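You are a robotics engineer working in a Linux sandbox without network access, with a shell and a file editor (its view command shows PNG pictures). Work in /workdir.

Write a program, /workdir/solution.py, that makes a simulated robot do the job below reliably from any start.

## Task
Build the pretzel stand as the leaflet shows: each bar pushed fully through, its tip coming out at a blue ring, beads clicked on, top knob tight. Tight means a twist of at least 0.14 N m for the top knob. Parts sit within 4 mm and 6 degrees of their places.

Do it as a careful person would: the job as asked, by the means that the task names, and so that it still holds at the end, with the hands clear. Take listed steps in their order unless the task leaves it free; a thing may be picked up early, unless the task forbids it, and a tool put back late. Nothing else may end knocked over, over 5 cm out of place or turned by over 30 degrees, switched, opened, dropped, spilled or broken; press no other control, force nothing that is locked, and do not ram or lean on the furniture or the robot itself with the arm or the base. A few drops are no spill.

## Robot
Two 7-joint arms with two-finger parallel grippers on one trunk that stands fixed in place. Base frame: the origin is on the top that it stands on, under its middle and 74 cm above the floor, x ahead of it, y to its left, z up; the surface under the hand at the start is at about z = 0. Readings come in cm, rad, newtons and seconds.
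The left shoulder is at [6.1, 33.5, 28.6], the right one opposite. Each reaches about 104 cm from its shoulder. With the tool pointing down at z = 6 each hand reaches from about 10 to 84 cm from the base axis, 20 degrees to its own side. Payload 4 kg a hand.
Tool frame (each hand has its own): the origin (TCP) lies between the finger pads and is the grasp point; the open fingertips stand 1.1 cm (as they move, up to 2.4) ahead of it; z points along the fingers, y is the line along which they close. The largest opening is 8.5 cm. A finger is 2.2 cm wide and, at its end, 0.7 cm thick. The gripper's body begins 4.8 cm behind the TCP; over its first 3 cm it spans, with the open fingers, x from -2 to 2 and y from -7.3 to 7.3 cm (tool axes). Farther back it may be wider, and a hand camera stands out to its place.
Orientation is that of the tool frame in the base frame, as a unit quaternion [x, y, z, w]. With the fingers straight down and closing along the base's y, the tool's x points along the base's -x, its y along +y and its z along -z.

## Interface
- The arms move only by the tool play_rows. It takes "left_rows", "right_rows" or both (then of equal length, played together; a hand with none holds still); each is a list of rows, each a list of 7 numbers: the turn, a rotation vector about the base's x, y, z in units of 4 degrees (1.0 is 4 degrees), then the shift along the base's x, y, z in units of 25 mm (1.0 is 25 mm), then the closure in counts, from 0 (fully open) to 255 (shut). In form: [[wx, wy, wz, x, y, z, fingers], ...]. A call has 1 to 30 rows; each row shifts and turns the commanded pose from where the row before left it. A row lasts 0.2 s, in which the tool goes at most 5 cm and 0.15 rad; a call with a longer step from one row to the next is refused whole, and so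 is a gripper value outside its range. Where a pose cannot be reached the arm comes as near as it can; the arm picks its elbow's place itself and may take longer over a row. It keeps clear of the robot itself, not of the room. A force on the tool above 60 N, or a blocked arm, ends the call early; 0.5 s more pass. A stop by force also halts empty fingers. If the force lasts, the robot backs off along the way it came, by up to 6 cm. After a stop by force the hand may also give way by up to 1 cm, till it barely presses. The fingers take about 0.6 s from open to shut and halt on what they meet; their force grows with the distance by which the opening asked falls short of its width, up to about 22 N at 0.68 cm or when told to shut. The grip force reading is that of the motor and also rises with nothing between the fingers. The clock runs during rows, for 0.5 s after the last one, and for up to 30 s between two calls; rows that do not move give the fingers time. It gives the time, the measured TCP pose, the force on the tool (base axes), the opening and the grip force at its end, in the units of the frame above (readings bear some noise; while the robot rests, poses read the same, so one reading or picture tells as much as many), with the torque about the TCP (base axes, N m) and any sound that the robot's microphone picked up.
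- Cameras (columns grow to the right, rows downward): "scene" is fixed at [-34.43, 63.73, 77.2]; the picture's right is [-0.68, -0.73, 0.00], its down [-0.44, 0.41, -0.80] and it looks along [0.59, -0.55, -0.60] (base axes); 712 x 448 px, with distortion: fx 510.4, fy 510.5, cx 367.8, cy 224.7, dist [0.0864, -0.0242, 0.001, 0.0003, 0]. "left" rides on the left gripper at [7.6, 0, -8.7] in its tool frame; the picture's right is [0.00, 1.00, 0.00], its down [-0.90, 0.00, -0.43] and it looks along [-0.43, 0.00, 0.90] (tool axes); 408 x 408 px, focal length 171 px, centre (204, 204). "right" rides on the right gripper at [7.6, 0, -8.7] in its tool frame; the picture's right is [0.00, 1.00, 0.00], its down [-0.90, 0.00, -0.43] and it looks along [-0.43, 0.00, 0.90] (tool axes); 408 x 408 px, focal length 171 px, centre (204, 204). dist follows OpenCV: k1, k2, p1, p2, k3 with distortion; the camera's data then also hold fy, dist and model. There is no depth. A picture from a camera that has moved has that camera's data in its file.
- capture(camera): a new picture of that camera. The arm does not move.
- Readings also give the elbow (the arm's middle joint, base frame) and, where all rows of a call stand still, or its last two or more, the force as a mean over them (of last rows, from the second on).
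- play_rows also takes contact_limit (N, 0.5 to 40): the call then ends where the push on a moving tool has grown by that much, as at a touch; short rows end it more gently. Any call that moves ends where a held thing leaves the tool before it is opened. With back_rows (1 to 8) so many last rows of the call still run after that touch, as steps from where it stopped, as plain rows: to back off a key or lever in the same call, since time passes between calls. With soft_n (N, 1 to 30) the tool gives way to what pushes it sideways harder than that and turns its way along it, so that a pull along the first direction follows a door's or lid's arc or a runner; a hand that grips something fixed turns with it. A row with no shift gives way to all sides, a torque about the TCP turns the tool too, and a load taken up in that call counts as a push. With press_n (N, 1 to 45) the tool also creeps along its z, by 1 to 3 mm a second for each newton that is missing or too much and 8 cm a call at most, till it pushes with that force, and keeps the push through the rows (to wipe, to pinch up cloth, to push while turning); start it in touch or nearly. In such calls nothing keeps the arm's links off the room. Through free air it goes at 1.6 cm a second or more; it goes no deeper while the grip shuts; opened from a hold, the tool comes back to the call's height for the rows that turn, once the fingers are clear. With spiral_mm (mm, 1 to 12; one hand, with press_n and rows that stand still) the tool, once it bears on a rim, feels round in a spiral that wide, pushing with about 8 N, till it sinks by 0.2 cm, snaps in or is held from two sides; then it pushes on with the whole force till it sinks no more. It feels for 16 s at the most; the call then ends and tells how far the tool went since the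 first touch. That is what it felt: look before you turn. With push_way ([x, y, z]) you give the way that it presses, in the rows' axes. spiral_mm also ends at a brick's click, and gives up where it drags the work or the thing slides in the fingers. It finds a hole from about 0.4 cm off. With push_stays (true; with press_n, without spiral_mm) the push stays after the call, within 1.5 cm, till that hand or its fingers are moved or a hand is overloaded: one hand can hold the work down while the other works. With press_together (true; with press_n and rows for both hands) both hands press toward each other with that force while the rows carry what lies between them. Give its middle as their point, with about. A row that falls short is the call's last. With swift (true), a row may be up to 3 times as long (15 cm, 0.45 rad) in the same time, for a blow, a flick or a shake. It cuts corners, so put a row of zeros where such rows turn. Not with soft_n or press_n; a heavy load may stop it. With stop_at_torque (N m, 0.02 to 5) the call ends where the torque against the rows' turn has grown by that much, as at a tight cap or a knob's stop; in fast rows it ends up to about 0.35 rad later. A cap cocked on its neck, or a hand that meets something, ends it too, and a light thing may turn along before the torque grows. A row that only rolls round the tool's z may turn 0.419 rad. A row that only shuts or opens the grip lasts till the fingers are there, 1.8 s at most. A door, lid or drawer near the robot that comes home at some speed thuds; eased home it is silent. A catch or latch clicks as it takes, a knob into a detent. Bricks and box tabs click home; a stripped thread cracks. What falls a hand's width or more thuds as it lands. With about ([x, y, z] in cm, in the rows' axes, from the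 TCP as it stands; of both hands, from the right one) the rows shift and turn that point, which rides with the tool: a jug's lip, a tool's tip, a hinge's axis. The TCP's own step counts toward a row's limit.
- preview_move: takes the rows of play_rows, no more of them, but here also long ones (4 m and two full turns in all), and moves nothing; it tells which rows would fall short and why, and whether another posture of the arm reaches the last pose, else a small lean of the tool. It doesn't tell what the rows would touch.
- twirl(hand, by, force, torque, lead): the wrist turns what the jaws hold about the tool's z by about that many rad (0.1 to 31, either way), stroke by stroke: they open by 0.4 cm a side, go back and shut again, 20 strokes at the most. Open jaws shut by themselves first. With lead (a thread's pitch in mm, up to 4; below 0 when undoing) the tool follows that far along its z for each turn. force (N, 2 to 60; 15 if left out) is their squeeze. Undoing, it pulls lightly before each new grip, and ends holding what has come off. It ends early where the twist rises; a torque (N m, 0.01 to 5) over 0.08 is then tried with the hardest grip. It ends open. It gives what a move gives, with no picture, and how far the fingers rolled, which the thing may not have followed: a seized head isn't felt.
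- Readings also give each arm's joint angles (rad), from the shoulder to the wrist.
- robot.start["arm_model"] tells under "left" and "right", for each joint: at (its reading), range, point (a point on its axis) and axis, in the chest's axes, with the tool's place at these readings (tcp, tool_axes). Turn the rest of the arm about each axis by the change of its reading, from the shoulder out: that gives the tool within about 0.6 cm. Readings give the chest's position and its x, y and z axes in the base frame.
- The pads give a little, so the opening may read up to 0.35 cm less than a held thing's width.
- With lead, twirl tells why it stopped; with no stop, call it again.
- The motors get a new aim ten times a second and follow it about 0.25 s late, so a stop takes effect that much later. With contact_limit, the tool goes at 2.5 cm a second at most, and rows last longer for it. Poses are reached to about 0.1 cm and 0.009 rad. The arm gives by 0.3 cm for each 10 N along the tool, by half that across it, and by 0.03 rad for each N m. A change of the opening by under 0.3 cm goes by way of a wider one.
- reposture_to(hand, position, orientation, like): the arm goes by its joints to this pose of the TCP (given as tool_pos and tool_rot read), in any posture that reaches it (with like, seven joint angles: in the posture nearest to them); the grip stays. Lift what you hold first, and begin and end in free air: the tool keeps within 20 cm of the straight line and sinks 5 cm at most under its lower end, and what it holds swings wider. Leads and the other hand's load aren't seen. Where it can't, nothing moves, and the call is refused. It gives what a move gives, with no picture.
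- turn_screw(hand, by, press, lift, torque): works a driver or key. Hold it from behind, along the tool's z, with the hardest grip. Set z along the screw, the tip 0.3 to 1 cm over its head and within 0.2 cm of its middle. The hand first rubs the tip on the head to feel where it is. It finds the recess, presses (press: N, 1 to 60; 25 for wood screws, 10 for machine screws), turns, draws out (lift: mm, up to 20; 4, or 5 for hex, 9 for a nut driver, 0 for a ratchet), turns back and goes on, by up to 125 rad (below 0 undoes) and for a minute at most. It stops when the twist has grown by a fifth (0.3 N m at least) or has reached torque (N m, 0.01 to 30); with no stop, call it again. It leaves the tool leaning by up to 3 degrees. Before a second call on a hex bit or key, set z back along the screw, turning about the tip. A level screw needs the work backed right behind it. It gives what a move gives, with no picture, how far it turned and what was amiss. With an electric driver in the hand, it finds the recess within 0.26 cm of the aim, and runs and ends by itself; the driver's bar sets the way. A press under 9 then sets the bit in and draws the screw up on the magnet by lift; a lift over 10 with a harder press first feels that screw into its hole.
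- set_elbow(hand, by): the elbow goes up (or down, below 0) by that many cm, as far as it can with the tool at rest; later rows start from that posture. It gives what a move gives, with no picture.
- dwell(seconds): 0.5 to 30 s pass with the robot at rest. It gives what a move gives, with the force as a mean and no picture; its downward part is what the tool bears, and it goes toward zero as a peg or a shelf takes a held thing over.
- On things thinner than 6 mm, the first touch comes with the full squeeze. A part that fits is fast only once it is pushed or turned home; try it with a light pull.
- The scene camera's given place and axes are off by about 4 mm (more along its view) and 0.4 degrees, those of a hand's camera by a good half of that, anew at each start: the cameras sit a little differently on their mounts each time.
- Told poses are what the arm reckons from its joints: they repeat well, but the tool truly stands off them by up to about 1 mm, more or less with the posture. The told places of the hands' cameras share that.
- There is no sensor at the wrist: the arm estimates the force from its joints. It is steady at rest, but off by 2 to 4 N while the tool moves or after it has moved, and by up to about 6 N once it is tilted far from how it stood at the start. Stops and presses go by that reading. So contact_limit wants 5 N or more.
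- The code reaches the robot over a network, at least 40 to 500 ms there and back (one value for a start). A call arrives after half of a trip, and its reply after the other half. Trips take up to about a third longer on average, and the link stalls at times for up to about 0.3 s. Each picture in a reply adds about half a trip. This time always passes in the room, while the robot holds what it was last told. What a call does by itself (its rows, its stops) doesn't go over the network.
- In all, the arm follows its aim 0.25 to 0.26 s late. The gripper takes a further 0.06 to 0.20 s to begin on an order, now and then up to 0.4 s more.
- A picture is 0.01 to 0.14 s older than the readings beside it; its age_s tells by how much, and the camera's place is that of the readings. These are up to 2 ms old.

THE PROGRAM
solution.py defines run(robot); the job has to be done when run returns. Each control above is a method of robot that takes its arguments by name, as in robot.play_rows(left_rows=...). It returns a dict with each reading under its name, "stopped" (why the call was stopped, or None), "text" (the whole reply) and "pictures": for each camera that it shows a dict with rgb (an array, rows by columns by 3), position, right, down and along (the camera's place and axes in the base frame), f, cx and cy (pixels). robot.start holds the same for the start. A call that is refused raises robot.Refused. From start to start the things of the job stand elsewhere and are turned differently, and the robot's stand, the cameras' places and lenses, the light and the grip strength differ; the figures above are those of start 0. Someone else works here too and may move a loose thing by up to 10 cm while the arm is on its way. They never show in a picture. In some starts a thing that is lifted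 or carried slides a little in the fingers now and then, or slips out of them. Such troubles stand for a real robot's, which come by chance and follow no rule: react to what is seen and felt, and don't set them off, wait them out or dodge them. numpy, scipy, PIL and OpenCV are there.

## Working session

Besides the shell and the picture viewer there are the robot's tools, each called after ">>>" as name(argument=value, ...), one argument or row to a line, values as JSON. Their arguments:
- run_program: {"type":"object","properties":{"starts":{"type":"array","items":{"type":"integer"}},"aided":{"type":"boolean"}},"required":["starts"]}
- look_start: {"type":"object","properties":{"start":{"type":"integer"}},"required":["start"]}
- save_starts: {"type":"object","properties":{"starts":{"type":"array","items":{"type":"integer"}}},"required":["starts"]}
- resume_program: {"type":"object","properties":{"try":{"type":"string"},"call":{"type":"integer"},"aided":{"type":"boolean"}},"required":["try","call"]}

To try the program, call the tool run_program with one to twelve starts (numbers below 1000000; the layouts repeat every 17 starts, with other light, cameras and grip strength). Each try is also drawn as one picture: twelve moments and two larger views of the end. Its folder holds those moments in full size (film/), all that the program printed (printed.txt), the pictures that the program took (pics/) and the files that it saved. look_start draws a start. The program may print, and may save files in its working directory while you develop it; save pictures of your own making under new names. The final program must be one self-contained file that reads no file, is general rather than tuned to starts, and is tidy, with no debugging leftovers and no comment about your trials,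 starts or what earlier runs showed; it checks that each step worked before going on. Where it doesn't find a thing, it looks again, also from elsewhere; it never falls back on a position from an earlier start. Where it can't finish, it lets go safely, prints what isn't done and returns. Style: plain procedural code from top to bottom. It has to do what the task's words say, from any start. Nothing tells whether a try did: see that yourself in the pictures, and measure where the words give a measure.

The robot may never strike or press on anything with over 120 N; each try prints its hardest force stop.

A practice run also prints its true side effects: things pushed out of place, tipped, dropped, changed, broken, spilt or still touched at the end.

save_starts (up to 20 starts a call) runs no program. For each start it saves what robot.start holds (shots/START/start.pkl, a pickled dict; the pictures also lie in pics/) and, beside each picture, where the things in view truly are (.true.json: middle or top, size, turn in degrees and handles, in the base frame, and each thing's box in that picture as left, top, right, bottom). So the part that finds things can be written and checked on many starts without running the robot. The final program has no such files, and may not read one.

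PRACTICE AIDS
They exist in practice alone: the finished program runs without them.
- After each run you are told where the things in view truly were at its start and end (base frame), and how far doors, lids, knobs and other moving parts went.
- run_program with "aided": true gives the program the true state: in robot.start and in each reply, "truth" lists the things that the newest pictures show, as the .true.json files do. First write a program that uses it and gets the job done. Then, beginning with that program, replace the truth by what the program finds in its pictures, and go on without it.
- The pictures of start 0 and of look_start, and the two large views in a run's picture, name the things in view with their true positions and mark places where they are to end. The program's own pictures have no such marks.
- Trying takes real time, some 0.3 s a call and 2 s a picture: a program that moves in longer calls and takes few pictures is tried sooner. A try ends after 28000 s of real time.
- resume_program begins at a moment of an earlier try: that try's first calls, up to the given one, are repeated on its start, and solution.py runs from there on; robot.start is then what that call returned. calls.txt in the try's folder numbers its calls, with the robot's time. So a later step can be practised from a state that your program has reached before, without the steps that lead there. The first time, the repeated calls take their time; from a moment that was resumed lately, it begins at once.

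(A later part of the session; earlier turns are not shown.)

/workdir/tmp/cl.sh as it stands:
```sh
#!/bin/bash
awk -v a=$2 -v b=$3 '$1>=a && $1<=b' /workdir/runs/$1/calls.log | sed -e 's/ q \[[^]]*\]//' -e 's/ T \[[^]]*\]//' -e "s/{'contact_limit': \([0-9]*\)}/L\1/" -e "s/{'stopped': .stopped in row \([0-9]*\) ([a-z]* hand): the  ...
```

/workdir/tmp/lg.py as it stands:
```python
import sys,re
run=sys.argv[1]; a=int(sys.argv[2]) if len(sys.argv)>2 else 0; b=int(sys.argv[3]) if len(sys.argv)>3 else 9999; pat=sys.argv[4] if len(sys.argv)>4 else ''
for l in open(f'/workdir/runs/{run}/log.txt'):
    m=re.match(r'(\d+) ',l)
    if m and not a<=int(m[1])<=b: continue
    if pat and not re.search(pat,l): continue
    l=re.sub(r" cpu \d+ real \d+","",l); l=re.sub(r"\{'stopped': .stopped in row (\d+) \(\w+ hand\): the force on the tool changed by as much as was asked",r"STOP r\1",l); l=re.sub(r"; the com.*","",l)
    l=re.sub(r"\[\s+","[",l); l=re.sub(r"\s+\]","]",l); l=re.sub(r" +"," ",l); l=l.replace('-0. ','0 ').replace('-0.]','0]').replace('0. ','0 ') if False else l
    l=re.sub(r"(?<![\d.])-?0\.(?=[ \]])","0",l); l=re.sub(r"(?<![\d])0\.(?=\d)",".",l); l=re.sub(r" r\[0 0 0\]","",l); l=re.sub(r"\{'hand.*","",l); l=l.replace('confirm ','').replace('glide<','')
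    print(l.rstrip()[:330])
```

>>> run_program(
  starts=[2,5,15],
  aided=true,
)

```text
start 2: the program ran to its end; ended at 1713 s after 726 calls; force stops 0; side effects: none; picture: runs/035_start2/film.png
truly, at the start (base frame, cm): round foot middle [20.3, 14.4, 1.5], turned 0.0 degrees; square post middle [42.9, 2.6, 1.5], turned -110.0 degrees; hanging bar middle [18.4, 37.1, 2.0], turned 174.0 degrees; hanging bar middle [23.4, 36.6, 2.0], turned -6.0 degrees; hanging bar middle [28.6, 36.0, 2.0], turned -6.0 degrees; hanging bar middle [33.7, 35.4, 2.0], turned -6.0 degrees; end bead middle [14.5, -5.7, 1.1], turned -14.0 degrees; end bead middle [21.5, -18.4, 1.1], turned 100.0 degrees; end bead middle [32.6, -17.5, 1.1], turned -66.0 degrees; end bead middle [16.4, -22.2, 1.1], turned 153.0 degrees; top knob middle [29.1, -6.5, 1.8], turned 60.0 degrees; leaflet middle [59.2, 48.2, 13.3], turned -83.0 degrees; bar rest middle [26.1, 36.7, 1.0], turned -96.0 degrees
truly, at the end (base frame, cm): round foot middle [37.3, 3.0, 1.5], turned 178.0 degrees; square post middle [37.3, 3.0, 14.9], turned 0.0 degrees; hanging bar middle [18.4, 37.1, 2.0], turned 174.0 degrees; hanging bar middle [23.4, 36.6, 2.0], turned -6.0 degrees; hanging bar middle [37.3, 3.6, 17.5], turned -178.0 degrees; hanging bar middle [36.7, 3.0, 13.5], turned 90.0 degrees; end bead middle [31.0, 9.0, 1.1], turned 0.0 degrees; end bead middle [47.3, 3.0, 13.5], turned -90.0 degrees; end bead middle [20.8, 26.1, 1.2], turned -19.0 degrees; end bead middle [17.7, -13.3, 1.1], turned -10.0 degrees; top knob middle [29.1, -6.5, 1.8], turned 60.0 degrees; bar rest middle [26.1, 36.7, 1.0], turned -96.0 degrees; leaflet middle [59.2, 48.2, 13.3], turned -83.0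 degrees
Trouble: the right hand was stopped on its way.
Trouble: the right hand was stopped on its way.
Trouble: the bar slipped in the left hand.
Trouble: the bead slipped in the right hand.
Trouble: the bar slipped in the left hand.
Trouble: the bead slipped in the right hand.
Trouble: the bead slipped in the right hand.
Trouble: the right arm finds no way to its place.
Trouble: the right arm finds no way to its place.
Trouble: the right arm finds no way to its place.

start 5: the program ran to its end; ended at 3624 s after 1616 calls; force stops 0; side effects: none; picture: runs/035_start5/film.png
truly, at the start (base frame, cm): round foot middle [22.4, -11.7, 1.5], turned 149.0 degrees; square post middle [46.0, -24.0, 1.5], turned -96.0 degrees; hanging bar middle [20.0, 29.3, 2.0], turned 148.0 degrees; hanging bar middle [24.3, 26.6, 2.0], turned -32.0 degrees; hanging bar middle [28.7, 23.9, 2.0], turned -32.0 degrees; hanging bar middle [33.1, 21.1, 2.0], turned -32.0 degrees; end bead middle [22.4, -26.7, 1.1], turned -87.0 degrees; end bead middle [24.3, -31.8, 1.1], turned 175.0 degrees; end bead middle [34.2, -44.0, 1.1], turned -102.0 degrees; end bead middle [28.2, -39.0, 1.1], turned 149.0 degrees; top knob middle [38.2, -22.7, 1.8], turned -75.0 degrees; leaflet middle [57.6, 28.2, 13.3], turned -85.0 degrees
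truly, at the end (base frame, cm): round foot middle [35.1, -0.3, 1.5], turned 175.0 degrees; square post middle [35.1, -0.3, 14.9], turned 177.0 degrees; hanging bar middle [35.2, 0.4, 25.5], turned 177.0 degrees; hanging bar middle [34.5, -0.2, 21.5], turned 84.0 degrees; hanging bar middle [35.1, -0.9, 17.5], turned 178.0 degrees; hanging bar middle [35.7, -0.3, 13.5], turned 87.0 degrees; end bead middle [35.6, 9.7, 17.5], turned 177.0 degrees; end bead middle [34.4, -10.1, 25.6], turned -6.0 degrees; end bead middle [45.1, -0.8, 21.5], turned 86.0 degrees; end bead middle [25.1, 0.3, 13.5], turned 87.0 degrees; top knob middle [35.1, -0.3, 29.8], turned -108.0 degrees; bar rest middle [26.8, 25.6, 1.0], turned -122.0 degrees; leaflet middle [57.6, 28.2, 13.3], turned -85.0 degrees
Trouble: the post slipped in the right hand.
Trouble: the bar slipped in the left hand.
Trouble: the bead slipped in the right hand.
Trouble: the bar slipped in the left hand.
Trouble: the bead slipped in the right hand.
Trouble: the bar is not where it was expected.
Trouble: the bead slipped in the right hand.
Trouble: the bar slipped in the left hand.
Trouble: the bead slipped in the right hand.
Trouble: the knob slipped in the right hand.
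Trouble: the knob slipped in the right hand.
Trouble: the knob is not where it was expected.
The pretzel stand is built.

start 15: the program ran to its end; ended at 1697 s after 768 calls; force stops 0; side effects: none; picture: runs/035_start15/film.png
truly, at the start (base frame, cm): round foot middle [24.1, -7.0, 1.5], turned -157.0 degrees; square post middle [42.0, -18.8, 1.5], turned -91.0 degrees; hanging bar middle [16.6, 28.2, 2.0], turned 162.0 degrees; hanging bar middle [21.4, 26.6, 2.0], turned -18.0 degrees; hanging bar middle [26.4, 25.1, 2.0], turned -18.0 degrees; hanging bar middle [31.3, 23.5, 2.0], turned -18.0 degrees; end bead middle [23.5, -21.2, 1.1], turned -114.0 degrees; end bead middle [15.9, -23.8, 1.1], turned -90.0 degrees; end bead middle [16.7, -34.8, 1.1], turned -113.0 degrees; end bead middle [26.0, -35.7, 1.1], turned -64.0 degrees; top knob middle [35.4, -25.7, 1.8], turned -93.0 degrees; leaflet middle [55.8, 40.9, 13.3], turned -95.0 degrees; bar rest middle [24.1, 26.3, 1.0], turned -108.0 degrees
truly, at the end (base frame, cm): round foot middle [37.5, 0.7, 1.5], turned -2.0 degrees; square post middle [37.5, 0.7, 14.9], turned 90.0 degrees; hanging bar middle [16.6, 28.2, 2.0], turned 163.0 degrees; hanging bar middle [21.4, 26.6, 2.0], turned -18.0 degrees; hanging bar middle [36.9, 0.7, 17.5], turned 90.0 degrees; hanging bar middle [37.4, 0.1, 13.5], turned 180.0 degrees; end bead middle [37.5, 10.8, 13.5], turned 180.0 degrees; end bead middle [47.5, 0.7, 17.5], turned 90.0 degrees; end bead middle [16.7, -18.1, 1.1], turned 77.0 degrees; end bead middle [34.1, -15.1, 1.1], turned 49.0 degrees; top knob middle [35.8, -24.1, 1.8], turned -88.0 degrees; leaflet middle [55.8, 40.9, 13.3], turned -95.0 degrees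; bar rest middle [24.1, 26.3, 1.0], turned -108.0 degrees
Trouble: the post slipped in the right hand.
Trouble: the post slipped in the right hand.
Trouble: the bar slipped in the left hand.
Trouble: the bead slipped in the right hand.
Trouble: the bar slipped in the left hand.
Trouble: the bead slipped in the right hand.
Trouble: the bead is not where it was expected.
Trouble: the right arm finds no way to its place.
Trouble: the right arm finds no way to its place.
Trouble: the right arm finds no way to its place.
```

```bash
cd /workdir; for s in 2 15; do echo "== $s"; python3 tmp/lg.py 035_start$s 52 2000 "TROUBLE|DROP|TRUTH|- (exam|shift|put)" | sed 's/ t [0-9.]*$//' | cut -c1-190; done
```

```text
== 2
69 DROP post [21.06 14.23 21.22] [-.11 -.02 .99]
73 TROUBLE the right hand was stopped on its way ['set_post:1223', 'move:575']
73 - put_down right
106 TRUTH post[26.8,-27.7,1.5]t90
124 DROP post [23.02 12.16 20.93] [0 .11 .99]
134 TROUBLE the right hand was stopped on its way ['set_post:1233', 'settle:583', 'move:575']
134 - put_down right
168 TRUTH post[39.0,-19.7,1.5]t90
252 DROP bar [34.53 28.45 10.08] [-.1 -.99 .02]
254 TROUBLE the bar slipped in the left hand ['try_to_go:534', '<genexpr>:534', 'travel:1827', 'check_load:615']
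280 TRUTH bar[34.5,28.6,3.3]t77
343 DROP bead [30.48 1.51 17.57] [.17 -.96 .24]
345 TROUBLE the bead slipped in the right hand ['try_to_go:534', '<genexpr>:534', 'travel:1827', 'check_load:615']
372 TRUTH bead[20.8,26.1,1.2]t80
463 DROP bar [36.03 23.51 14.76] [-.03 -1. -.01]
465 TROUBLE the bar slipped in the left hand ['try_to_go:534', '<genexpr>:534', 'travel:1827', 'check_load:615']
488 TRUTH bar[37.1,23.3,.8]t92 bead[47.2,3.3,13.5]t90 bead[20.8,26.1,1.2]t80
558 DROP bead [17.36 -6.94 8.34] [.12 -.62 .77]
560 TROUBLE the bead slipped in the right hand ['try_to_go:534', '<genexpr>:534', 'travel:1827', 'check_load:615']
587 TRUTH bead[47.3,3.1,13.5]t90 bead[20.8,26.1,1.2]t80 bead[17.7,-13.3,1.1]t99
624 TROUBLE the bead slipped in the right hand ['<genexpr>:534', 'travel:1828', 'travel:519', 'check_load:615']
649 TRUTH bead[31.0,9.0,1.1]t81 bead[47.3,3.0,13.5]t90 bead[20.8,26.1,1.2]t80 bead[17.7,-13.3,1.1]t99
649 - examine bead
663 - examine bead
677 - examine bead
693 - shift_aside bead
695 TROUBLE the right arm finds no way to its place ['shift_aside:1177', 'pick:1091', 'go:554']
711 TROUBLE the right arm finds no way to its place ['survey:947', 'look_round:920', 'go:554']
711 TRUTH bead[31.0,9.0,1.1]t81 bead[47.3,3.0,13.5]t90 bead[20.8,26.1,1.2]t80 bead[17.7,-13.3,1.1]t99
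726 TROUBLE the right arm finds no way to its place ['survey:947', 'look_round:920', 'go:554']
726 TRUTH bead[31.0,9.0,1.1]t81 bead[47.3,3.0,13.5]t90 bead[20.8,26.1,1.2]t80 bead[17.7,-13.3,1.1]t99
== 15
53 TRUTH post[42.0,-18.8,1.5]t90
69 DROP post [45.93 -33.42 13.77] [-.91 .19 .37]
71 TROUBLE the post slipped in the right hand ['try_to_go:534', '<genexpr>:534', 'travel:1827', 'check_load:615']
99 TRUTH post[45.3,-30.6,1.5]t90
99 - shift_aside post
108 - put_down right
127 DROP post [29.02 -9.55 17.32] [-.36 .44 .82]
129 TROUBLE the post slipped in the right hand ['try_to_go:534', '<genexpr>:534', 'travel:1827', 'check_load:615']
155 TRUTH post[25.7,-11.3,4.5]t90
155 - shift_aside post
166 - put_down right
240 DROP bar [32.96 20.12 10.42] [-.16 -.99 -.01]
242 TROUBLE the bar slipped in the left hand ['try_to_go:534', '<genexpr>:534', 'travel:1827', 'check_load:615']
267 TRUTH bar[32.7,19.8,1.8]t98
337 DROP bead [28.08 -6.33 19.03] [0 -1. .04]
339 TROUBLE the bead slipped in the right hand ['try_to_go:534', '<genexpr>:534', 'travel:1827', 'check_load:615']
364 TRUTH bead[27.8,5.9,1.1]t138
443 DROP bar [34.24 19.14 14.07] [-.09 -1. -.02]
445 TROUBLE the bar slipped in the left hand ['try_to_go:534', '<genexpr>:534', 'travel:1827', 'check_load:615']
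470 TRUTH bar[34.0,18.9,1.8]t98 bead[47.4,1.3,13.5]t90 bead[27.8,5.9,1.1]t138
535 DROP bead [26.89 -13.46 15.6] [-.23 -.91 .35]
537 TROUBLE the bead slipped in the right hand ['try_to_go:534', '<genexpr>:534', 'travel:1827', 'check_load:615']
560 TRUTH bead[47.4,1.1,13.5]t90 bead[16.7,-18.1,1.1]t138 bead[27.8,5.9,1.1]t138
627 - examine bead
640 - examine bead
653 - shift_aside bead
667 - put_down right
675 - examine bead
689 TROUBLE the bead is not where it was expected ['examine:1028']
715 TRUTH bead[37.5,10.8,13.5]t90 bead[47.5,.7,17.5]t90 bead[16.7,-18.1,1.1]t138 bead[34.1,-15.1,1.1]t180
715 - examine bead
727 - examine bead
743 - shift_aside bead
744 TROUBLE the right arm finds no way to its place ['shift_aside:1177', 'pick:1091', 'go:554']
756 TROUBLE the right arm finds no way to its place ['survey:947', 'look_round:920', 'go:554']
756 TRUTH bead[37.5,10.8,13.5]t90 bead[47.5,.7,17.5]t90 bead[16.7,-18.1,1.1]t138 bead[34.1,-15.1,1.1]t180
768 TROUBLE the right arm finds no way to its place ['survey:947', 'look_round:920', 'go:554']
768 TRUTH bead[37.5,10.8,13.5]t90 bead[47.5,.7,17.5]t90 bead[16.7,-18.1,1.1]t138 bead[34.1,-15.1,1.1]t180
```

```bash
cd /workdir && python3 tmp/lg.py 035_start5 52 2000 "TROUBLE|DROP|TRUTH|- (exam|shift)" | sed "s/ t [0-9.]*$//; s/\['try_to_go.*//" | cut -c1-170; tmp/cl.sh 035_start2 56 66 XXX
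```

```text
52 TRUTH post[46.0,-24.0,1.5]t90
67 DROP post [36.56 -15.99 13.34] [-.36 -.88 .3]
69 TROUBLE the post slipped in the right hand 
94 TRUTH post[33.3,-15.0,1.5]t90
94 - shift_aside post
128 DROP post [24.12 -11.17 20.16] [-.13 -.3 .95]
205 DROP bar [34.41 17.35 13.12] [-.04 -1. 0]
207 TROUBLE the bar slipped in the left hand 
231 TRUTH bar[34.4,17.2,3.3]t89
300 DROP bead [27.27 -6.57 19.44] [-.01 -1. .04]
302 TROUBLE the bead slipped in the right hand 
327 TRUTH
424 DROP bar [34.32 16.99 16.62] [-.05 -1. 0]
426 TROUBLE the bar slipped in the left hand 
451 TRUTH bar[32.3,16.5,2.5]t82 bead[45.3,.8,13.5]t90
517 DROP bead [42. -10.33 19.26] [-.16 -.98 .14]
519 TROUBLE the bead slipped in the right hand 
543 TRUTH bead[45.4,.5,13.5]t90
610 - examine bead
642 DROP bar [37.46 22.88 14.84] [.32 -.05 -.95]
653 TROUBLE the bar is not where it was expected ['set_bar:1429', 'thread_bar:1399', 'confirm:1757', 'confirm:991']
684 TRUTH bar[38.7,33.5,.8]t92 bead[45.5,.0,17.5]t90 bead[35.6,10.1,13.5]t90
756 DROP bead [27.68 -8.12 28.41] [-.1 -1. .02]
758 TROUBLE the bead slipped in the right hand 
783 TRUTH bead[45.5,.0,17.5]t90 bead[27.1,-10.6,1.1]t138 bead[35.5,10.1,13.5]t90
783 - examine bead
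868 - examine bead
883 - shift_aside bead
909 - examine bead
921 - shift_aside bead
943 - examine bead
970 DROP bar [30.55 21.09 17.89] [-.14 -.99 -.08]
972 TROUBLE the bar slipped in the left hand 
997 TRUTH bead[35.5,9.8,17.5]t90 bead[45.4,-.3,21.5]t90 bead[25.3,-.1,13.5]t90
997 - shift_aside bar
1085 DROP bead [26.46 -31.38 11.14] [.35 -.25 .9]
1087 TROUBLE the bead slipped in the right hand 
1112 TRUTH bead[35.6,9.8,17.5]t90 bead[45.5,-.4,21.5]t90 bead[25.4,-.1,13.5]t90
1112 - examine bead
1201 DROP knob [42.74 -20.21 14.54] [-.05 .1 .99]
1203 TROUBLE the knob slipped in the right hand 
1232 TRUTH bead[35.7,9.8,17.5]t90 bead[35.2,-10.3,25.5]t90 bead[45.5,-.5,21.5]t90 bead[25.4,.0,13.5]t90 knob[56.5,-5.7,1.8]t79
1232 - examine knob
1249 - shift_aside knob
1269 - examine knob
1312 DROP knob [45.61 -9.96 25.79] [-.32 -.05 .95]
1314 TROUBLE the knob slipped in the right hand 
1343 TRUTH bead[35.7,9.8,17.5]t90 bead[35.2,-10.3,25.5]t90 bead[45.5,-.5,21.5]t90 bead[25.4,.0,13.5]t90 knob[51.5,-6.4,1.6]t121
1343 - examine knob
1361 - shift_aside knob
1377 - examine knob
1393 - shift_aside knob
1411 - examine knob
1425 TROUBLE the knob is not where it was expected ['examine:1028']
1451 TRUTH bead[35.7,9.8,17.5]t90 bead[35.2,-10.3,25.5]t90 bead[45.5,-.5,21.5]t90 bead[25.4,.0,13.5]t90 knob[30.6,-21.6,1.6]t121
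1451 - examine knob
1464 - shift_aside knob
1478 - examine knob
1492 - shift_aside knob
1514 - examine knob
56 try_to_go<go<pick r 135.6 [41.98 0.03 7.02] F [-0.3 -1.2 -0.6] op 5.54  
58 move<take r 138.2 [42.67 2.41 4.57] F [-0.3 -1.4 -0.9] op 5.54 L15 
59 move<settle r 140.0 [43.27 4.03 2.88] F [0.3 -1.2 -0.9] op 5.54 L15 
60 move<settle r 140.9 [43.35 4.04 2.77] F [0.1 -0.7 -0.7] op 5.54 L15 
61 move<settle r 141.9 [43.23 4.02 2.82] F [0.9 -1.0 -1.5] op 5.54 L15 
62 move<settle r 142.8 [43.42 4.07 2.85] F [-0.7 -0.4 -1.5] op 5.54 L15 
63 shut_on<take<pick r 145.6 [43.39 4.07 2.83] F [-0.2 -0.3 -1.0] op 3.0  
64 pick<fetch r 147.1 [43.42 4.06 8.82] F [-0.3 -1.4 -5.3] op 3.0  
66 try_to_go<go<set_post r 151.1 [37.64 7.8 11.41] F [0.5 -0.3 -3.4] op 3.0  
```

```bash
cd /workdir && export OMP_NUM_THREADS=1 OPENBLAS_NUM_THREADS=1; grep -E "^(69[0-6]|71[01]) " runs/035_start2/calls.log | cut -c1-200 | sed 's/ T \[[^]]*\]//'; python3 tmp/lg.py 035_start2 690 712 | cut -c1-260; grep -E "^(73[89]|74[0-5]) " runs/035_start15/calls.log | cut -c1-200 | sed 's/ T \[[^]]*\]//'; python3 tmp/lg.py 035_start15 738 757 | cut -c1-260; ls runs/035_start2/state* runs/035_start15/state* | tail -30 | tr '\n' ' ' | sed 's/runs.035_start//g'
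```

```text
691 try_to_go<go<watch r 1597.6 [4.68, -12.44, 7.61] F [-0.2, -3.2, -2.6] op 8.46 q [2.28, 0.95, -0.42, 2.26, 0.87, 1.25, 2.38]  {'stopped': 'stopped (right hand): the arm was bl
692 try_to_go<go<watch r 1598.8 [4.71, -12.19, 7.56] F [-0.3, -3.5, -1.4] op 8.46 q [2.28, 0.96, -0.43, 2.26, 0.88, 1.25, 2.39]  {'stopped': 'stopped (right hand): the arm was bloc
694 open_to<pick<shift_aside r 1601.2 [4.71, -12.19, 7.57] F [-0.3, -3.2, -1.4] op 4.02 q [2.28, 0.96, -0.43, 2.26, 0.88, 1.26, 2.39]  {'hardest press of base, trunk or arm so fa
695 try_to_go<park<go l 1607.8 [30.16, 39.47, 39.96] F [-1.4, 0.5, -0.8] op 8.46 q [-0.32, -0.15, -0.04, 1.7, -0.0, 1.6, -0.24]  {'hardest press of base, trunk or arm so far': '6
696 open_to<let_go<let_go r 1620.8 [4.71, -12.19, 7.58] F [-0.3, -3.1, -1.3] op 6.01 q [2.28, 0.96, -0.43, 2.26, 0.88, 1.26, 2.39]  {'hardest press of base, trunk or arm so far':
710 try_to_go<park<look_round l 1653.6 [30.12, 39.47, 39.99] F [-0.9, -0.4, 0.8] op 8.46 q [-0.22, -0.16, 0.05, 1.7, 0.0, 1.6, -1.32]  {'hardest press of base, trunk or arm so fa
711 try_to_go<park<go l 1660.3 [30.13, 39.47, 39.98] F [-1.0, -0.5, 0.4] op 8.46 q [-0.21, -0.16, 0.05, 1.7, 0.0, 1.6, -1.31]  {'hardest press of base, trunk or arm so far': '61 
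690 REFUSED reposture_to it found no way there; nothing moved
691 ! try_to_go<go<watch r F [-.2, -3.2, -2.6] {'stopped': 'stopped (right hand): the arm was blocked (hand on something outside)
692 ! try_to_go<go<watch r F [-.3, -3.5, -1.4] {'stopped': 'stopped (right hand): the arm was blocked (hand on something outside)
693 REFUSED reposture_to it found no way there; nothing moved
693 - shift_aside bead t 1598.8
694 ! open_to<pick<shift_aside r F [-.3, -3.2, -1.4] {'hardest press of base, trunk or arm so far': '61 N', 'stops so far': 4}
695 ! try_to_go<park<go l F [-1.4, .5, -.8] {'hardest press of base, trunk or arm so far': '61 N', 'stops so far': 4}
695 TROUBLE the right arm finds no way to its place ['shift_aside:1177', 'pick:1091', 'go:554']
695 == let_go t 1607.8
696 ! open_to<let_go<let_go r F [-.3, -3.1, -1.3] {'hardest press of base, trunk or arm so far': '61 N', 'stops so far': 4}
696 == survey t 1620.8
697 ! try_to_go<go<look_round l F [-.3, .7, .7] {'hardest press of base, trunk or arm so far': '61 N', 'stops so far': 4}
698 ! try_to_go<go<look_round l F [.1, .1, .6] {'hardest press of base, trunk or arm so far': '61 N', 'stops so far': 4}
699 ! try_to_go<go<look_round l F [-.6, 1.4, .3] {'hardest press of base, trunk or arm so far': '61 N', 'stops so far': 4}
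701 ! look_round<survey<survey l F [-1.3, .0, .0] {'hardest press of base, trunk or arm so far': '61 N', 'stops so far': 4}
703 ! look_round<survey<survey l F [-1.3, .1, .9] {'hardest press of base, trunk or arm so far': '61 N', 'stops so far': 4}
705 ! look_round<survey<survey l F [-.3, .3, .1] {'hardest press of base, trunk or arm so far': '61 N', 'stops so far': 4}
707 ! look_round<survey<survey l F [-.1, .7, 1.2] {'hardest press of base, trunk or arm so far': '61 N', 'stops so far': 4}
709 ! try_to_go<park<look_round l F [-.2, -.3, -.4] {'hardest press of base, trunk or arm so far': '61 N', 'stops so far': 4}
710 ! try_to_go<park<look_round l F [-.9, -.4, .8] {'hardest press of base, trunk or arm so far': '61 N', 'stops so far': 4}
711 ! try_to_go<park<go l F [-1.0, -.5, .4] {'hardest press of base, trunk or arm so far': '61 N', 'stops so far': 4}
711 TROUBLE the right arm finds no way to its place ['survey:947', 'look_round:920', 'go:554']
711 TRUTH bead[31.0,9.0,1.1]t81 bead[47.3,3.0,13.5]t90 bead[20.8,26.1,1.2]t80 bead[17.7,-13.3,1.1]t99
711 == let_go t 1660.3
712 ! open_to<let_go<let_go r F [.2, -2.2, -1.6] {'hardest press of base, trunk or arm so far': '61 N', 'stops so far': 4}
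712 == survey t 1676.7
738 try_to_go<go<watch r 1611.8 [3.26, -17.76, 6.38] F [-1.2, 0.1, -1.2] op 8.47 q [2.44, 1.04, -0.54, 2.33, 0.84, 1.22, 2.5]  {'hardest press of base, trunk or arm so far': '8
740 try_to_go<go<watch r 1621.3 [3.66, -19.17, 5.24] F [-1.9, 2.0, 0.5] op 8.47 q [2.46, 1.1, -0.52, 2.31, 0.82, 1.2, 2.55]  {'stopped': 'stopped (right hand): the arm was bloc
741 try_to_go<go<watch r 1622.5 [1.55, -18.1, 4.16] F [-0.1, 0.7, -0.3] op 8.47 q [2.42, 1.09, -0.57, 2.28, 0.86, 1.23, 2.52]  {'hardest press of base, trunk or arm so far': '84 N'
742 try_to_go<go<watch r 1623.5 [1.6, -19.57, 3.64] F [-0.7, 3.0, 0.2] op 8.47 q [2.35, 1.14, -0.61, 2.23, 0.82, 1.26, 2.5]  {'hardest press of base, trunk or arm so far': '84 N
743 try_to_go<go<watch r 1625.2 [3.43, -20.07, 4.22] F [-2.6, -0.2, -0.3] op 8.47 q [2.22, 1.33, -0.84, 2.26, 0.9, 1.48, 2.32]  {'stopped': 'stopped (right hand): the arm was b
744 open_to<pick<shift_aside r 1628.4 [3.42, -20.06, 4.22] F [-2.3, 0.3, -0.7] op 4.03 q [2.23, 1.33, -0.84, 2.26, 0.9, 1.48, 2.32]  {'hardest press of base, trunk or arm so fa
745 open_to<let_go<let_go r 1640.6 [3.42, -20.06, 4.22] F [-2.1, 0.5, -0.9] op 6.05 q [2.23, 1.33, -0.84, 2.26, 0.9, 1.48, 2.32]  {'hardest press of base, trunk or arm so far':
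738 ! try_to_go<go<watch r F [-1.2, .1, -1.2] {'hardest press of base, trunk or arm so far': '84 N', 'stops so far': 1}
739 REFUSED reposture_to it found no way there; nothing moved
740 ! try_to_go<go<watch r F [-1.9, 2.0, .5] {'stopped': 'stopped (right hand): the arm was blocked (hand on something outside)
741 ! try_to_go<go<watch r F [-.1, .7, -.3] {'hardest press of base, trunk or arm so far': '84 N', 'stops so far': 2}
742 ! try_to_go<go<watch r F [-.7, 3.0, .2] {'hardest press of base, trunk or arm so far': '84 N', 'stops so far': 2}
743 ! try_to_go<go<watch r F [-2.6, -.2, -.3] {'stopped': 'stopped (right hand): the arm was blocked (hand on something outside)
743 - shift_aside bead t 1625.2
744 ! open_to<pick<shift_aside r F [-2.3, .3, -.7] {'hardest press of base, trunk or arm so far': '84 N', 'stops so far': 3}
744 TROUBLE the right arm finds no way to its place ['shift_aside:1177', 'pick:1091', 'go:554']
744 == let_go t 1628.4
745 ! open_to<let_go<let_go r F [-2.1, .5, -.9] {'hardest press of base, trunk or arm so far': '84 N', 'stops so far': 3}
745 == survey t 1640.6
746 ! try_to_go<go<look_round l F [.8, 1.3, -.9] {'hardest press of base, trunk or arm so far': '84 N', 'stops so far': 3}
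748 ! look_round<survey<survey l F [.7, .0, -1.8] {'hardest press of base, trunk or arm so far': '84 N', 'stops so far': 3}
750 ! look_round<survey<survey l F [3.1, .9, -1.5] {'hardest press of base, trunk or arm so far': '84 N', 'stops so far': 3}
752 ! look_round<survey<survey l F [.8, .9, -2.3] {'hardest press of base, trunk or arm so far': '84 N', 'stops so far': 3}
754 ! look_round<survey<survey l F [-.2, 1.4, -3.4] {'hardest press of base, trunk or arm so far': '84 N', 'stops so far': 3}
756 ! try_to_go<park<look_round l F [-.8, -.3, -3.4] {'hardest press of base, trunk or arm so far': '84 N', 'stops so far': 3}
756 TROUBLE the right arm finds no way to its place ['survey:947', 'look_round:920', 'go:554']
756 TRUTH bead[37.5,10.8,13.5]t90 bead[47.5,.7,17.5]t90 bead[16.7,-18.1,1.1]t138 bead[34.1,-15.1,1.1]t180
756 == let_go t 1661.5
757 ! open_to<let_go<let_go r F [-1.6, .2, -.7] {'hardest press of base, trunk or arm so far': '84 N', 'stops so far': 3}
757 == survey t 1677.2
2/state0049.pkl 2/state0073.pkl 2/state0082.pkl 2/state0106.pkl 2/state0134.pkl 2/state0142.pkl 2/state0168.pkl 2/state0215.pkl 2/state0228.pkl 2/state0254.pkl 2/state0255.pkl 2/state0280.pkl 2/state0345.pkl 2/state0346.pkl 2/state0372.pkl 2/state0437.pkl 2/state0465.pkl 2/state0466.pkl 2/state0488.pkl 2/state0560.pkl 2/state0561.pkl 2/state0587.pkl 2/state0624.pkl 2/state0625.pkl 2/state0649.pkl 2/state0695.pkl 2/state0696.pkl 2/state0711.pkl 2/state0712.pkl 2/state0726.pkl 
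```

```bash
cd /workdir && ls && wc -l core.py arm.py see.py job.py dbg.py drop.py && cat mk.sh && cat arm.py
```

```text
__pycache__
arm.py
core.py
dbg.py
drop.py
e1.py
e2.py
e3.py
e3lib.py
e4.py
e5.py
e6.py
e7.py
e8.py
exp.py
job.py
lib0.py
mk.sh
old
pics
runs
see.py
shots
solution.py
st.py
start0
state_.py
t1.py
t2.py
tmp
  280 core.py
  360 arm.py
  317 see.py
  751 job.py
  100 dbg.py
   40 drop.py
 1848 total
#!/bin/bash
cd /workdir; cat "$@" > solution.py; python3 -m py_compile solution.py && echo built


# ---------------------------------------------------------------- the robot's state

state = Record()
MOUNT = frame([7.6, 0, -8.7], [-0.43, 0, 0.9028], Y)


def other(hand):
    return HANDS[hand == "left"]


def call(name, **arguments):
    reply = getattr(state.robot, name)(**arguments)
    if "left_tool_pos" in reply:
        state.reading = reply
        state.snapped |= "snap" in str(reply.get("heard"))
        for hand, load in state.load.items():
            if load:
                load.pose = tool(hand) @ load.in_hand
    return reply


def read(hand, name):
    return np.array(state.reading[f"{hand}_{name}"], float)


def tool(hand):
    pose = shift(read(hand, "tool_pos"))
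    pose[:3, :3] = Rotation.from_quat(read(hand, "tool_rot")).as_matrix()
    return pose


def fingertip(opening):
    """How far the fingertips stand ahead of the TCP."""
    return np.sqrt(33.05 - (opening / 2 - 0.55) ** 2) - 3.3


# ---------------------------------------------------------------- reach and clearance

def kinematics(hand, postures):
    """The joints' points and axes and the tool's pose, for each posture."""
    arm, chest = state.arms[hand], state.chest
    pose = np.tile(np.eye(4), (len(postures), 1, 1))
    points, axes = [], []
    for point, axis, angle in zip(arm["point"] + chest, np.array(arm["axis"]), (postures - arm["at"]).T):
        points.append(pose[:, :3, :3] @ point + pose[:, :3, 3])
        axes.append(pose[:, :3, :3] @ axis)
        joint = np.tile(np.eye(4), (len(postures), 1, 1))
        joint[:, :3, :3] = Rotation.from_rotvec(np.outer(angle, unit(axis))).as_matrix()
        joint[:, :3, 3] = point - joint[:, :3, :3] @ point
        pose = pose @ joint
    x, _, z = np.array(arm["tool_axes"])
    return np.stack(points, 1), np.stack(axes, 1), pose @ frame(arm["tcp"] + chest, z, x)


def solve(hand, goals, postures, rounds):
    """Postures that reach the goals, found from the given ones with the upper arm's roll kept; and which do."""
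    for _ in range(rounds):
        points, axes, pose = kinematics(hand, postures)
        miss = np.hstack([(goals[:, :3, 3] - pose[:, :3, 3]) / 30,
                          Rotation.from_matrix(goals[:, :3, :3] @ pose[:, :3, :3].transpose(0, 2, 1)).as_rotvec()])
        effect = np.concatenate([np.cross(axes, pose[:, None, :3, 3] - points) / 30, axes], 2)
        effect[:, 2] = 0
        step = (effect @ np.linalg.solve(effect.transpose(0, 2, 1) @ effect + 1e-3 * np.eye(6), miss[..., None]))[..., 0]
        postures = postures + step * np.minimum(1, 0.5 / (abs(step).max(1, keepdims=True) + 1e-9))
    return postures, np.linalg.norm(miss, axis=1) < 0.005


def first_postures(hand, goals):
    """Elbow-up postures for the goals: several elbow swings, with the wrist either way over."""
    swings = np.array([0, 0.45, -0.45, 0.9, -0.9, 1.35, -1.35])
    owner = np.repeat(np.arange(len(goals)), len(swings))
    arm = state.arms[hand]
    wrist = apply_all(goals[owner], np.array([[0, 0, -31.0]]))[:, 0] - arm["point"][0]
    seeds = np.tile([0, 0.5, 0, 1.6, 0, 1.0, 0], (len(owner), 1))
    seeds[:, 0] = np.arctan2(wrist[:, 1], wrist[:, 0]) * arm["axis"][0][2]
    seeds[:, 2] = np.tile(swings, len(goals))
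    postures, reached = solve(hand, goals[owner], seeds, 22)
    postures, owner = postures[reached], owner[reached]
    flipped = postures * [1, 1, 1, 1, 1, -1, 1] + np.pi * np.array([0, 0, 0, 0, 1, 0, 1])
    return (np.vstack([postures, flipped]) + np.pi) % (2 * np.pi) - np.pi, np.tile(owner, 2)


def apply_all(poses, points):
    return points @ poses[:, :3, :3].transpose(0, 2, 1) + poses[:, None, :3, 3]


def chain_of_balls(a, b, radius, count):
    return np.column_stack([np.linspace(a, b, count), np.full(count, radius)])


def placed(pose, balls):
    return np.column_stack([apply(pose, balls[:, :3]), balls[:, 3]])


def hand_balls(opening):
    half, tip = opening / 2, fingertip(opening)
    sided = np.array([[0, half + 0.35, tip - 1, 1.0], [0, half + 1.4, tip - 4.3, 1.7], [0, 4.3, -6.3, 2.3], [5.5, 2.6, -15.5, 2.4]])
    return np.vstack([sided, sided * [1, -1, 1, 1], [[0, 0, -7, 2.3], [-4.3, 0, -10, 2.3], [8.2, 0, -9.9, 1.9], [0, 0, -12.5, 4.2]],
                      chain_of_balls(-17 * Z, -27 * Z, 4.3, 3)])


def arm_balls(hand, postures, opening, load=None):
    """The arm as balls (centres for each posture, radii): upper arm and forearm first, then the hand and its load."""
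    points, _, pose = kinematics(hand, postures)
    links = [points[:, a, None] + np.linspace(start, 1, 6)[:, None] * (points[:, b] - points[:, a])[:, None]
             for a, b, start in ((1, 3, 0.15), (3, 5, 0.17))]
    balls = hand_balls(opening)
    if load:
        balls = np.vstack([balls, placed(load.in_hand, load.balls)])
    return np.concatenate([*links, apply_all(pose, balls[:, :3])], 1), np.hstack([np.full(6, 5.8), np.full(6, 5.2), balls[:, 3]])


BALLS = {
    "foot": np.array([[*(radius * level(a) - 1.5 * Z), 1.9] for radius, step in ((5.7, 24), (2.7, 60)) for a in range(0, 360, step)]),
    "post": chain_of_balls(-0.7 * Z, 24.2 * Z, 1.9, 13),
    "bar": np.vstack([chain_of_balls(0.7 * Z, 11 * Z, 0.6, 9), chain_of_balls(-0.6 * Z, -7 * Z, 0.8, 6), [[0, 0, -8.55, 1.15]]]),
    "bead": np.array([[0, 0, 0, 1.15]]),
    "knob": np.array([[0, 0, 0, 1.8]]),
}
TRUNK = np.vstack([[[0, 0, 2, 5.5], [4, 0, 10, 4.5], [-5, 0, 10, 4.5]], chain_of_balls(14 * Z, 100 * Z, 3.0, 22)])


def shoulders():
    return np.vstack([chain_of_balls([*state.arms[hand]["point"][0][:2], 2], state.arms[hand]["point"][1] + state.chest, 5.5, 7)
                      for hand in HANDS] + [[[*(state.arms[hand]["point"][1] + state.chest), 7]] for hand in HANDS])


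def obstacles(hand, absent=()):
    """All that this hand must keep off, as balls. The other arm counts with some room to spare."""
    balls = [placed(thing.pose, thing.balls) for thing in state.things if thing not in absent and thing is not state.load[hand]]
    if other(hand) not in absent:
        centres, radii = arm_balls(other(hand), read(other(hand), "joint angles")[None], read(other(hand), "opening"))
        balls.append(np.column_stack([centres[0], radii + np.clip(radii - 2, 0, 1.5)]))
    return np.vstack([*balls, state.clutter, TRUNK])


def distances(centres, radii, balls):
    return np.array([(cdist(points, balls[:, :3]) - balls[:, 3]).min(1) for points in centres]) - radii


def plane(normal, point):
    return np.append(unit(normal), unit(normal) @ point)


def outside(planes, points):
    """How far points lie outside the convex space behind these planes."""
    return (points @ planes[:, :3].T - planes[:, 3]).max(-1)


def clearance(hand, postures, balls, opening, load=None):
    """The least free space round the arm, for each posture."""
    centres, radii = arm_balls(hand, postures, opening, load)
    room = np.minimum(-outside(state.room, centres), outside(state.leaflet, centres)) - radii + 0.2 * (radii < 1.2)
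    upper_arm = np.linalg.norm(centres[:, 12:, None] - centres[:, None, :4], axis=-1).min(-1) - radii[12:] - 6.5
    return np.hstack([room, distances(centres, radii, balls), distances(centres[:, 8:], radii[8:], shoulders()), upper_arm]).min(1)


def within_limits(hand, postures):
    low, high = np.array(state.arms[hand]["range"]).T
    margin = np.array([0.2, 0.2, 0.2, 0.04, 0.2, 0.1, 0.2])
    return ((postures > low + margin) & (postures < high - margin)).all(1) & (postures[:, 3] > 0.3)


def rank(hand, options, touched=(), absent=(), opening=None, spare=0):
    """Sorts out the options that the arm can follow with so much room to spare, best first.

    An option has a cost and a course of poses. The arm travels to the first one, which must stand clear of all
    that is not absent, and goes straight through the others, where it may meet the touched things.
    """
    opening = read(hand, "opening") if opening is None else opening
    load = None if state.load[hand] in absent else state.load[hand]
    courses = np.array([option.course for option in options])
    first, owner = first_postures(hand, courses[:, 0])
    postures, free = first, np.full(len(first), np.inf)
    for k in range(courses.shape[1]):
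        keep = within_limits(hand, postures) & (free > spare)
        if k and keep.any():
            postures, reached = solve(hand, courses[owner, k], postures, 8)
            keep &= reached & within_limits(hand, postures)
        first, owner, postures, free = first[keep], owner[keep], postures[keep], free[keep]
        if not keep.any():
            return []
        free = np.minimum(free, clearance(hand, postures, obstacles(hand, [*absent, *touched]), opening) if k else
                          clearance(hand, postures, obstacles(hand, absent), opening, load) - 0.3)
    cost = (np.array([option.cost for option in options])[owner] + 0.6 * abs(first[:, 2]) + 0.5 * (first[:, 5] < 0)
            + 0.15 * abs(first - read(hand, "joint angles")).sum(1) - 0.3 * np.minimum(free, 3)
            + state.random.uniform(0, state.variety, len(options))[owner])
    return [Record(**vars(options[owner[k]]), posture=first[k]) for k in np.argsort(cost) if free[k] > spare]


def between(postures, step):
    """The postures along a path through these, at most step (rad) apart."""
    legs = [np.linspace(a, b, int(abs(b - a).max() / step) + 2)[1:] for a, b in zip(postures, postures[1:])]
    return np.vstack(legs)


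def find_way(hand, goal):
    """A free path of postures to this one, or None."""
    start, balls, opening, load = read(hand, "joint angles"), obstacles(hand), read(hand, "opening"), state.load[hand]
    ends = np.array([start, goal])
    at_ends = clearance(hand, ends, balls, opening, load)
    count = 500
    shares = np.sort(state.random.uniform(-0.1, 1.1, (count, 2, 1)), axis=1)
    spread = np.linspace(0.05, 1, count)[:, None, None] * [0.6, 0.5, 0.4, 0.5, 0.6, 0.6, 0.7]
    vias = start + shares * (goal - start) + spread * (state.random.normal(size=(count, 2, 7)) - [0, 0.8, 0, 0, 0, 0, 0])
    paths = [ends] + [np.array([start, *pair, goal]) for pair in vias if within_limits(hand, pair).all()]
    for spare, path in product((2.5, 1.2), paths):
        for step in (0.3, 0.03):
            postures = between(path, step)
            wanted = np.minimum(spare, (at_ends - 0.1 + 4 * abs(postures[:, None] - ends).max(2)).min(1))
            if (clearance(hand, postures, balls, opening, load) < wanted).any():
                break
        else:
            return path
    return None


# ---------------------------------------------------------------- moving

HIGH = 40


def travel(hand, goal, pose=None):
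    """Takes the arm through free air to a posture. Tells whether it got there."""
    path = find_way(hand, goal)
    if path is None:
        return False
    legs = between(path, 1.0)
    poses = kinematics(hand, legs)[2]
    poses[-1] = poses[-1] if pose is None else pose
    for posture, pose in zip(legs, poses):
        try:
            reply = call("reposture_to", hand=hand, position=pose[:3, 3].tolist(), like=posture.tolist(),
                         orientation=Rotation.from_matrix(pose[:3, :3]).as_quat().tolist())
        except state.robot.Refused:
            return False
        check_load(hand)
        if reply["stopped"] or abs(read(hand, "joint angles") - posture).max() > 0.6:
            return False
    return True


def choices(hand, options, **details):
    """The options that the arm can follow, worked out in batches from the cheapest on."""
    options = sorted(options, key=lambda option: option.cost)
    for k in range(0, len(options), 48):
        yield from rank(hand, options[k:k + 48], **details)[:4]


def try_to_go(hand, options, **details):
    """Takes the arm to the start of the best option that it can follow, and returns that option, or None."""
    return next((option for option in islice(choices(hand, options, **details), 6) if travel(hand, option.posture, option.course[0])), None)


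def park(hand):
    """Takes the hand high up and out to its own side."""
    side, shoulder = 1 if hand == "left" else -1, [*state.arms[hand]["point"][0][:2], HIGH]
    try_to_go(hand, [Record(cost=abs(a - 15) / 10 + reach / 8, course=[frame(shoulder + reach * level(side * a), -Z, level(b))])
                     for a in range(-75, 46, 15) for reach in (25, 33) for b in range(0, 360, 30)])


def go(hand, options, **details):
    """Like try_to_go, but if need be an idle other arm makes room, or the way leads over the parking place."""
    option = try_to_go(hand, options, **details)
    if not option and state.closure[other(hand)] < 255:
        park(other(hand))
        option = try_to_go(hand, options, **details)
    if not option and any(choices(hand, options, **details)):
        park(hand)
        option = try_to_go(hand, options, **details)
    if not option:
        raise Trouble(f"the {hand} arm finds no way to its place")
    return option


def play(hand, rows, **options):
    reply = call("play_rows", **{f"{hand}_rows": [[*map(float, row), state.closure[hand]] for row in rows]}, **options)
    check_load(hand)
    return reply


def glide(hand, way, twist=(0, 0, 0), pace=1.5, limit=15):
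    """Shifts and turns the tool's aim evenly, by at most pace cm a row. Tells whether it met less than limit N."""
    count = int(np.ceil(max(np.linalg.norm(way) / pace, np.linalg.norm(twist) / 0.08, 1)))
    row = np.hstack([np.degrees(twist) / 4, np.divide(way, 2.5)]) / count
    guard = {"contact_limit": limit} if limit else {}
    return not any(play(hand, [row] * min(30, count - k), **guard)["stopped"] for k in range(0, count, 30))


def move(hand, goal, limit=15):
    """A straight move that must get to its goal without meeting anything."""
    if not glide(hand, *gap(tool(hand), goal), limit=limit) or np.linalg.norm(gap(tool(hand), goal)[0]) > 0.7:
        raise Trouble(f"the {hand} hand was stopped on its way")


def settle(hand, goal):
    """Brings the tool as exactly to a near pose as its joints' friction lets it."""
    for _ in range(4):
        way, twist = gap(tool(hand), goal)
        if np.linalg.norm(way) > 0.07 or np.linalg.norm(twist) > 0.007:
            move(hand, goal)


def withdraw(hand, by=6):
    glide(hand, -by * tool(hand)[:3, 2])


def open_to(hand, width):
    state.load[hand] = None
    closure = round((8.5 - width) * 30)
    if closure != state.closure[hand]:
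        state.closure[hand] = closure
        play(hand, np.zeros((1, 6)))


def shut_on(hand, width):
    """Shuts the fingers gently on a part of this width, then grips it hard."""
    closures = range(state.closure[hand] + 10, round((9.2 - width) * 30), 10)
    call("play_rows", **{f"{hand}_rows": [[0] * 6 + [closure] for closure in [*closures, 255]]})
    state.closure[hand] = 255
    if not -0.55 < read(hand, "opening") - width < 0.35:
        raise Trouble(f"the {hand} hand did not get hold of its part")


def check_load(hand):
    load = state.load[hand]
    if load and read(hand, "opening") < load.width - 0.6:
        call("dwell", seconds=0.5)
        load.width = read(hand, "opening")
        if load.width < 0.4:
            state.load[hand] = None
            state.things.remove(load)
        raise Trouble(f"the {load.kind} slipped in the {hand} hand")


def look(hand):
    """A picture from a hand's camera, placed by the tool's pose and the camera's mount."""
    picture = call("capture", camera=hand)["pictures"][hand]
    view = Record(hand=hand, rgb=picture["rgb"].astype(np.float32), base=tool(hand) @ MOUNT, mount=state.mount[hand],
                  centre=np.array([picture["cx"], picture["cy"]]) - 0.5, focal=picture["f"])
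    view.pose = view.base @ view.mount.pose
    view.cover = np.full(view.rgb.shape[:2], 1000, np.float32)
    view.cover[280:] = 0
    balls = [TRUNK, shoulders()]
    for owner in HANDS:
        cover(view, [apply(tool(owner), corners) for corners in finger_boxes(read(owner, "opening"))])
        centres, radii = arm_balls(owner, read(owner, "joint angles")[None], read(owner, "opening"))
        balls.append(np.column_stack([centres[0], radii])[:12 if owner == hand else None])
    cover(view, [ball[:3] + ovoid(ball[3], ball[3])[::3] * 1.1 for ball in np.vstack(balls) if ball[3] > 1.8])
    return view


def finger_boxes(opening):
    half, tip = opening / 2, fingertip(opening)
    for side in (1, -1):
        yield box((-1.1, 1.1), (side * half, side * (half + 0.7)), (tip - 3.75, tip))
        yield box((-1.4, 1.4), (side * (half + 0.7), side * (half + 1.4)), (tip - 6, tip - 1))
        yield box((-2, 2), (side * (half + 0.2), side * 6.5), (-9, tip - 4))
```

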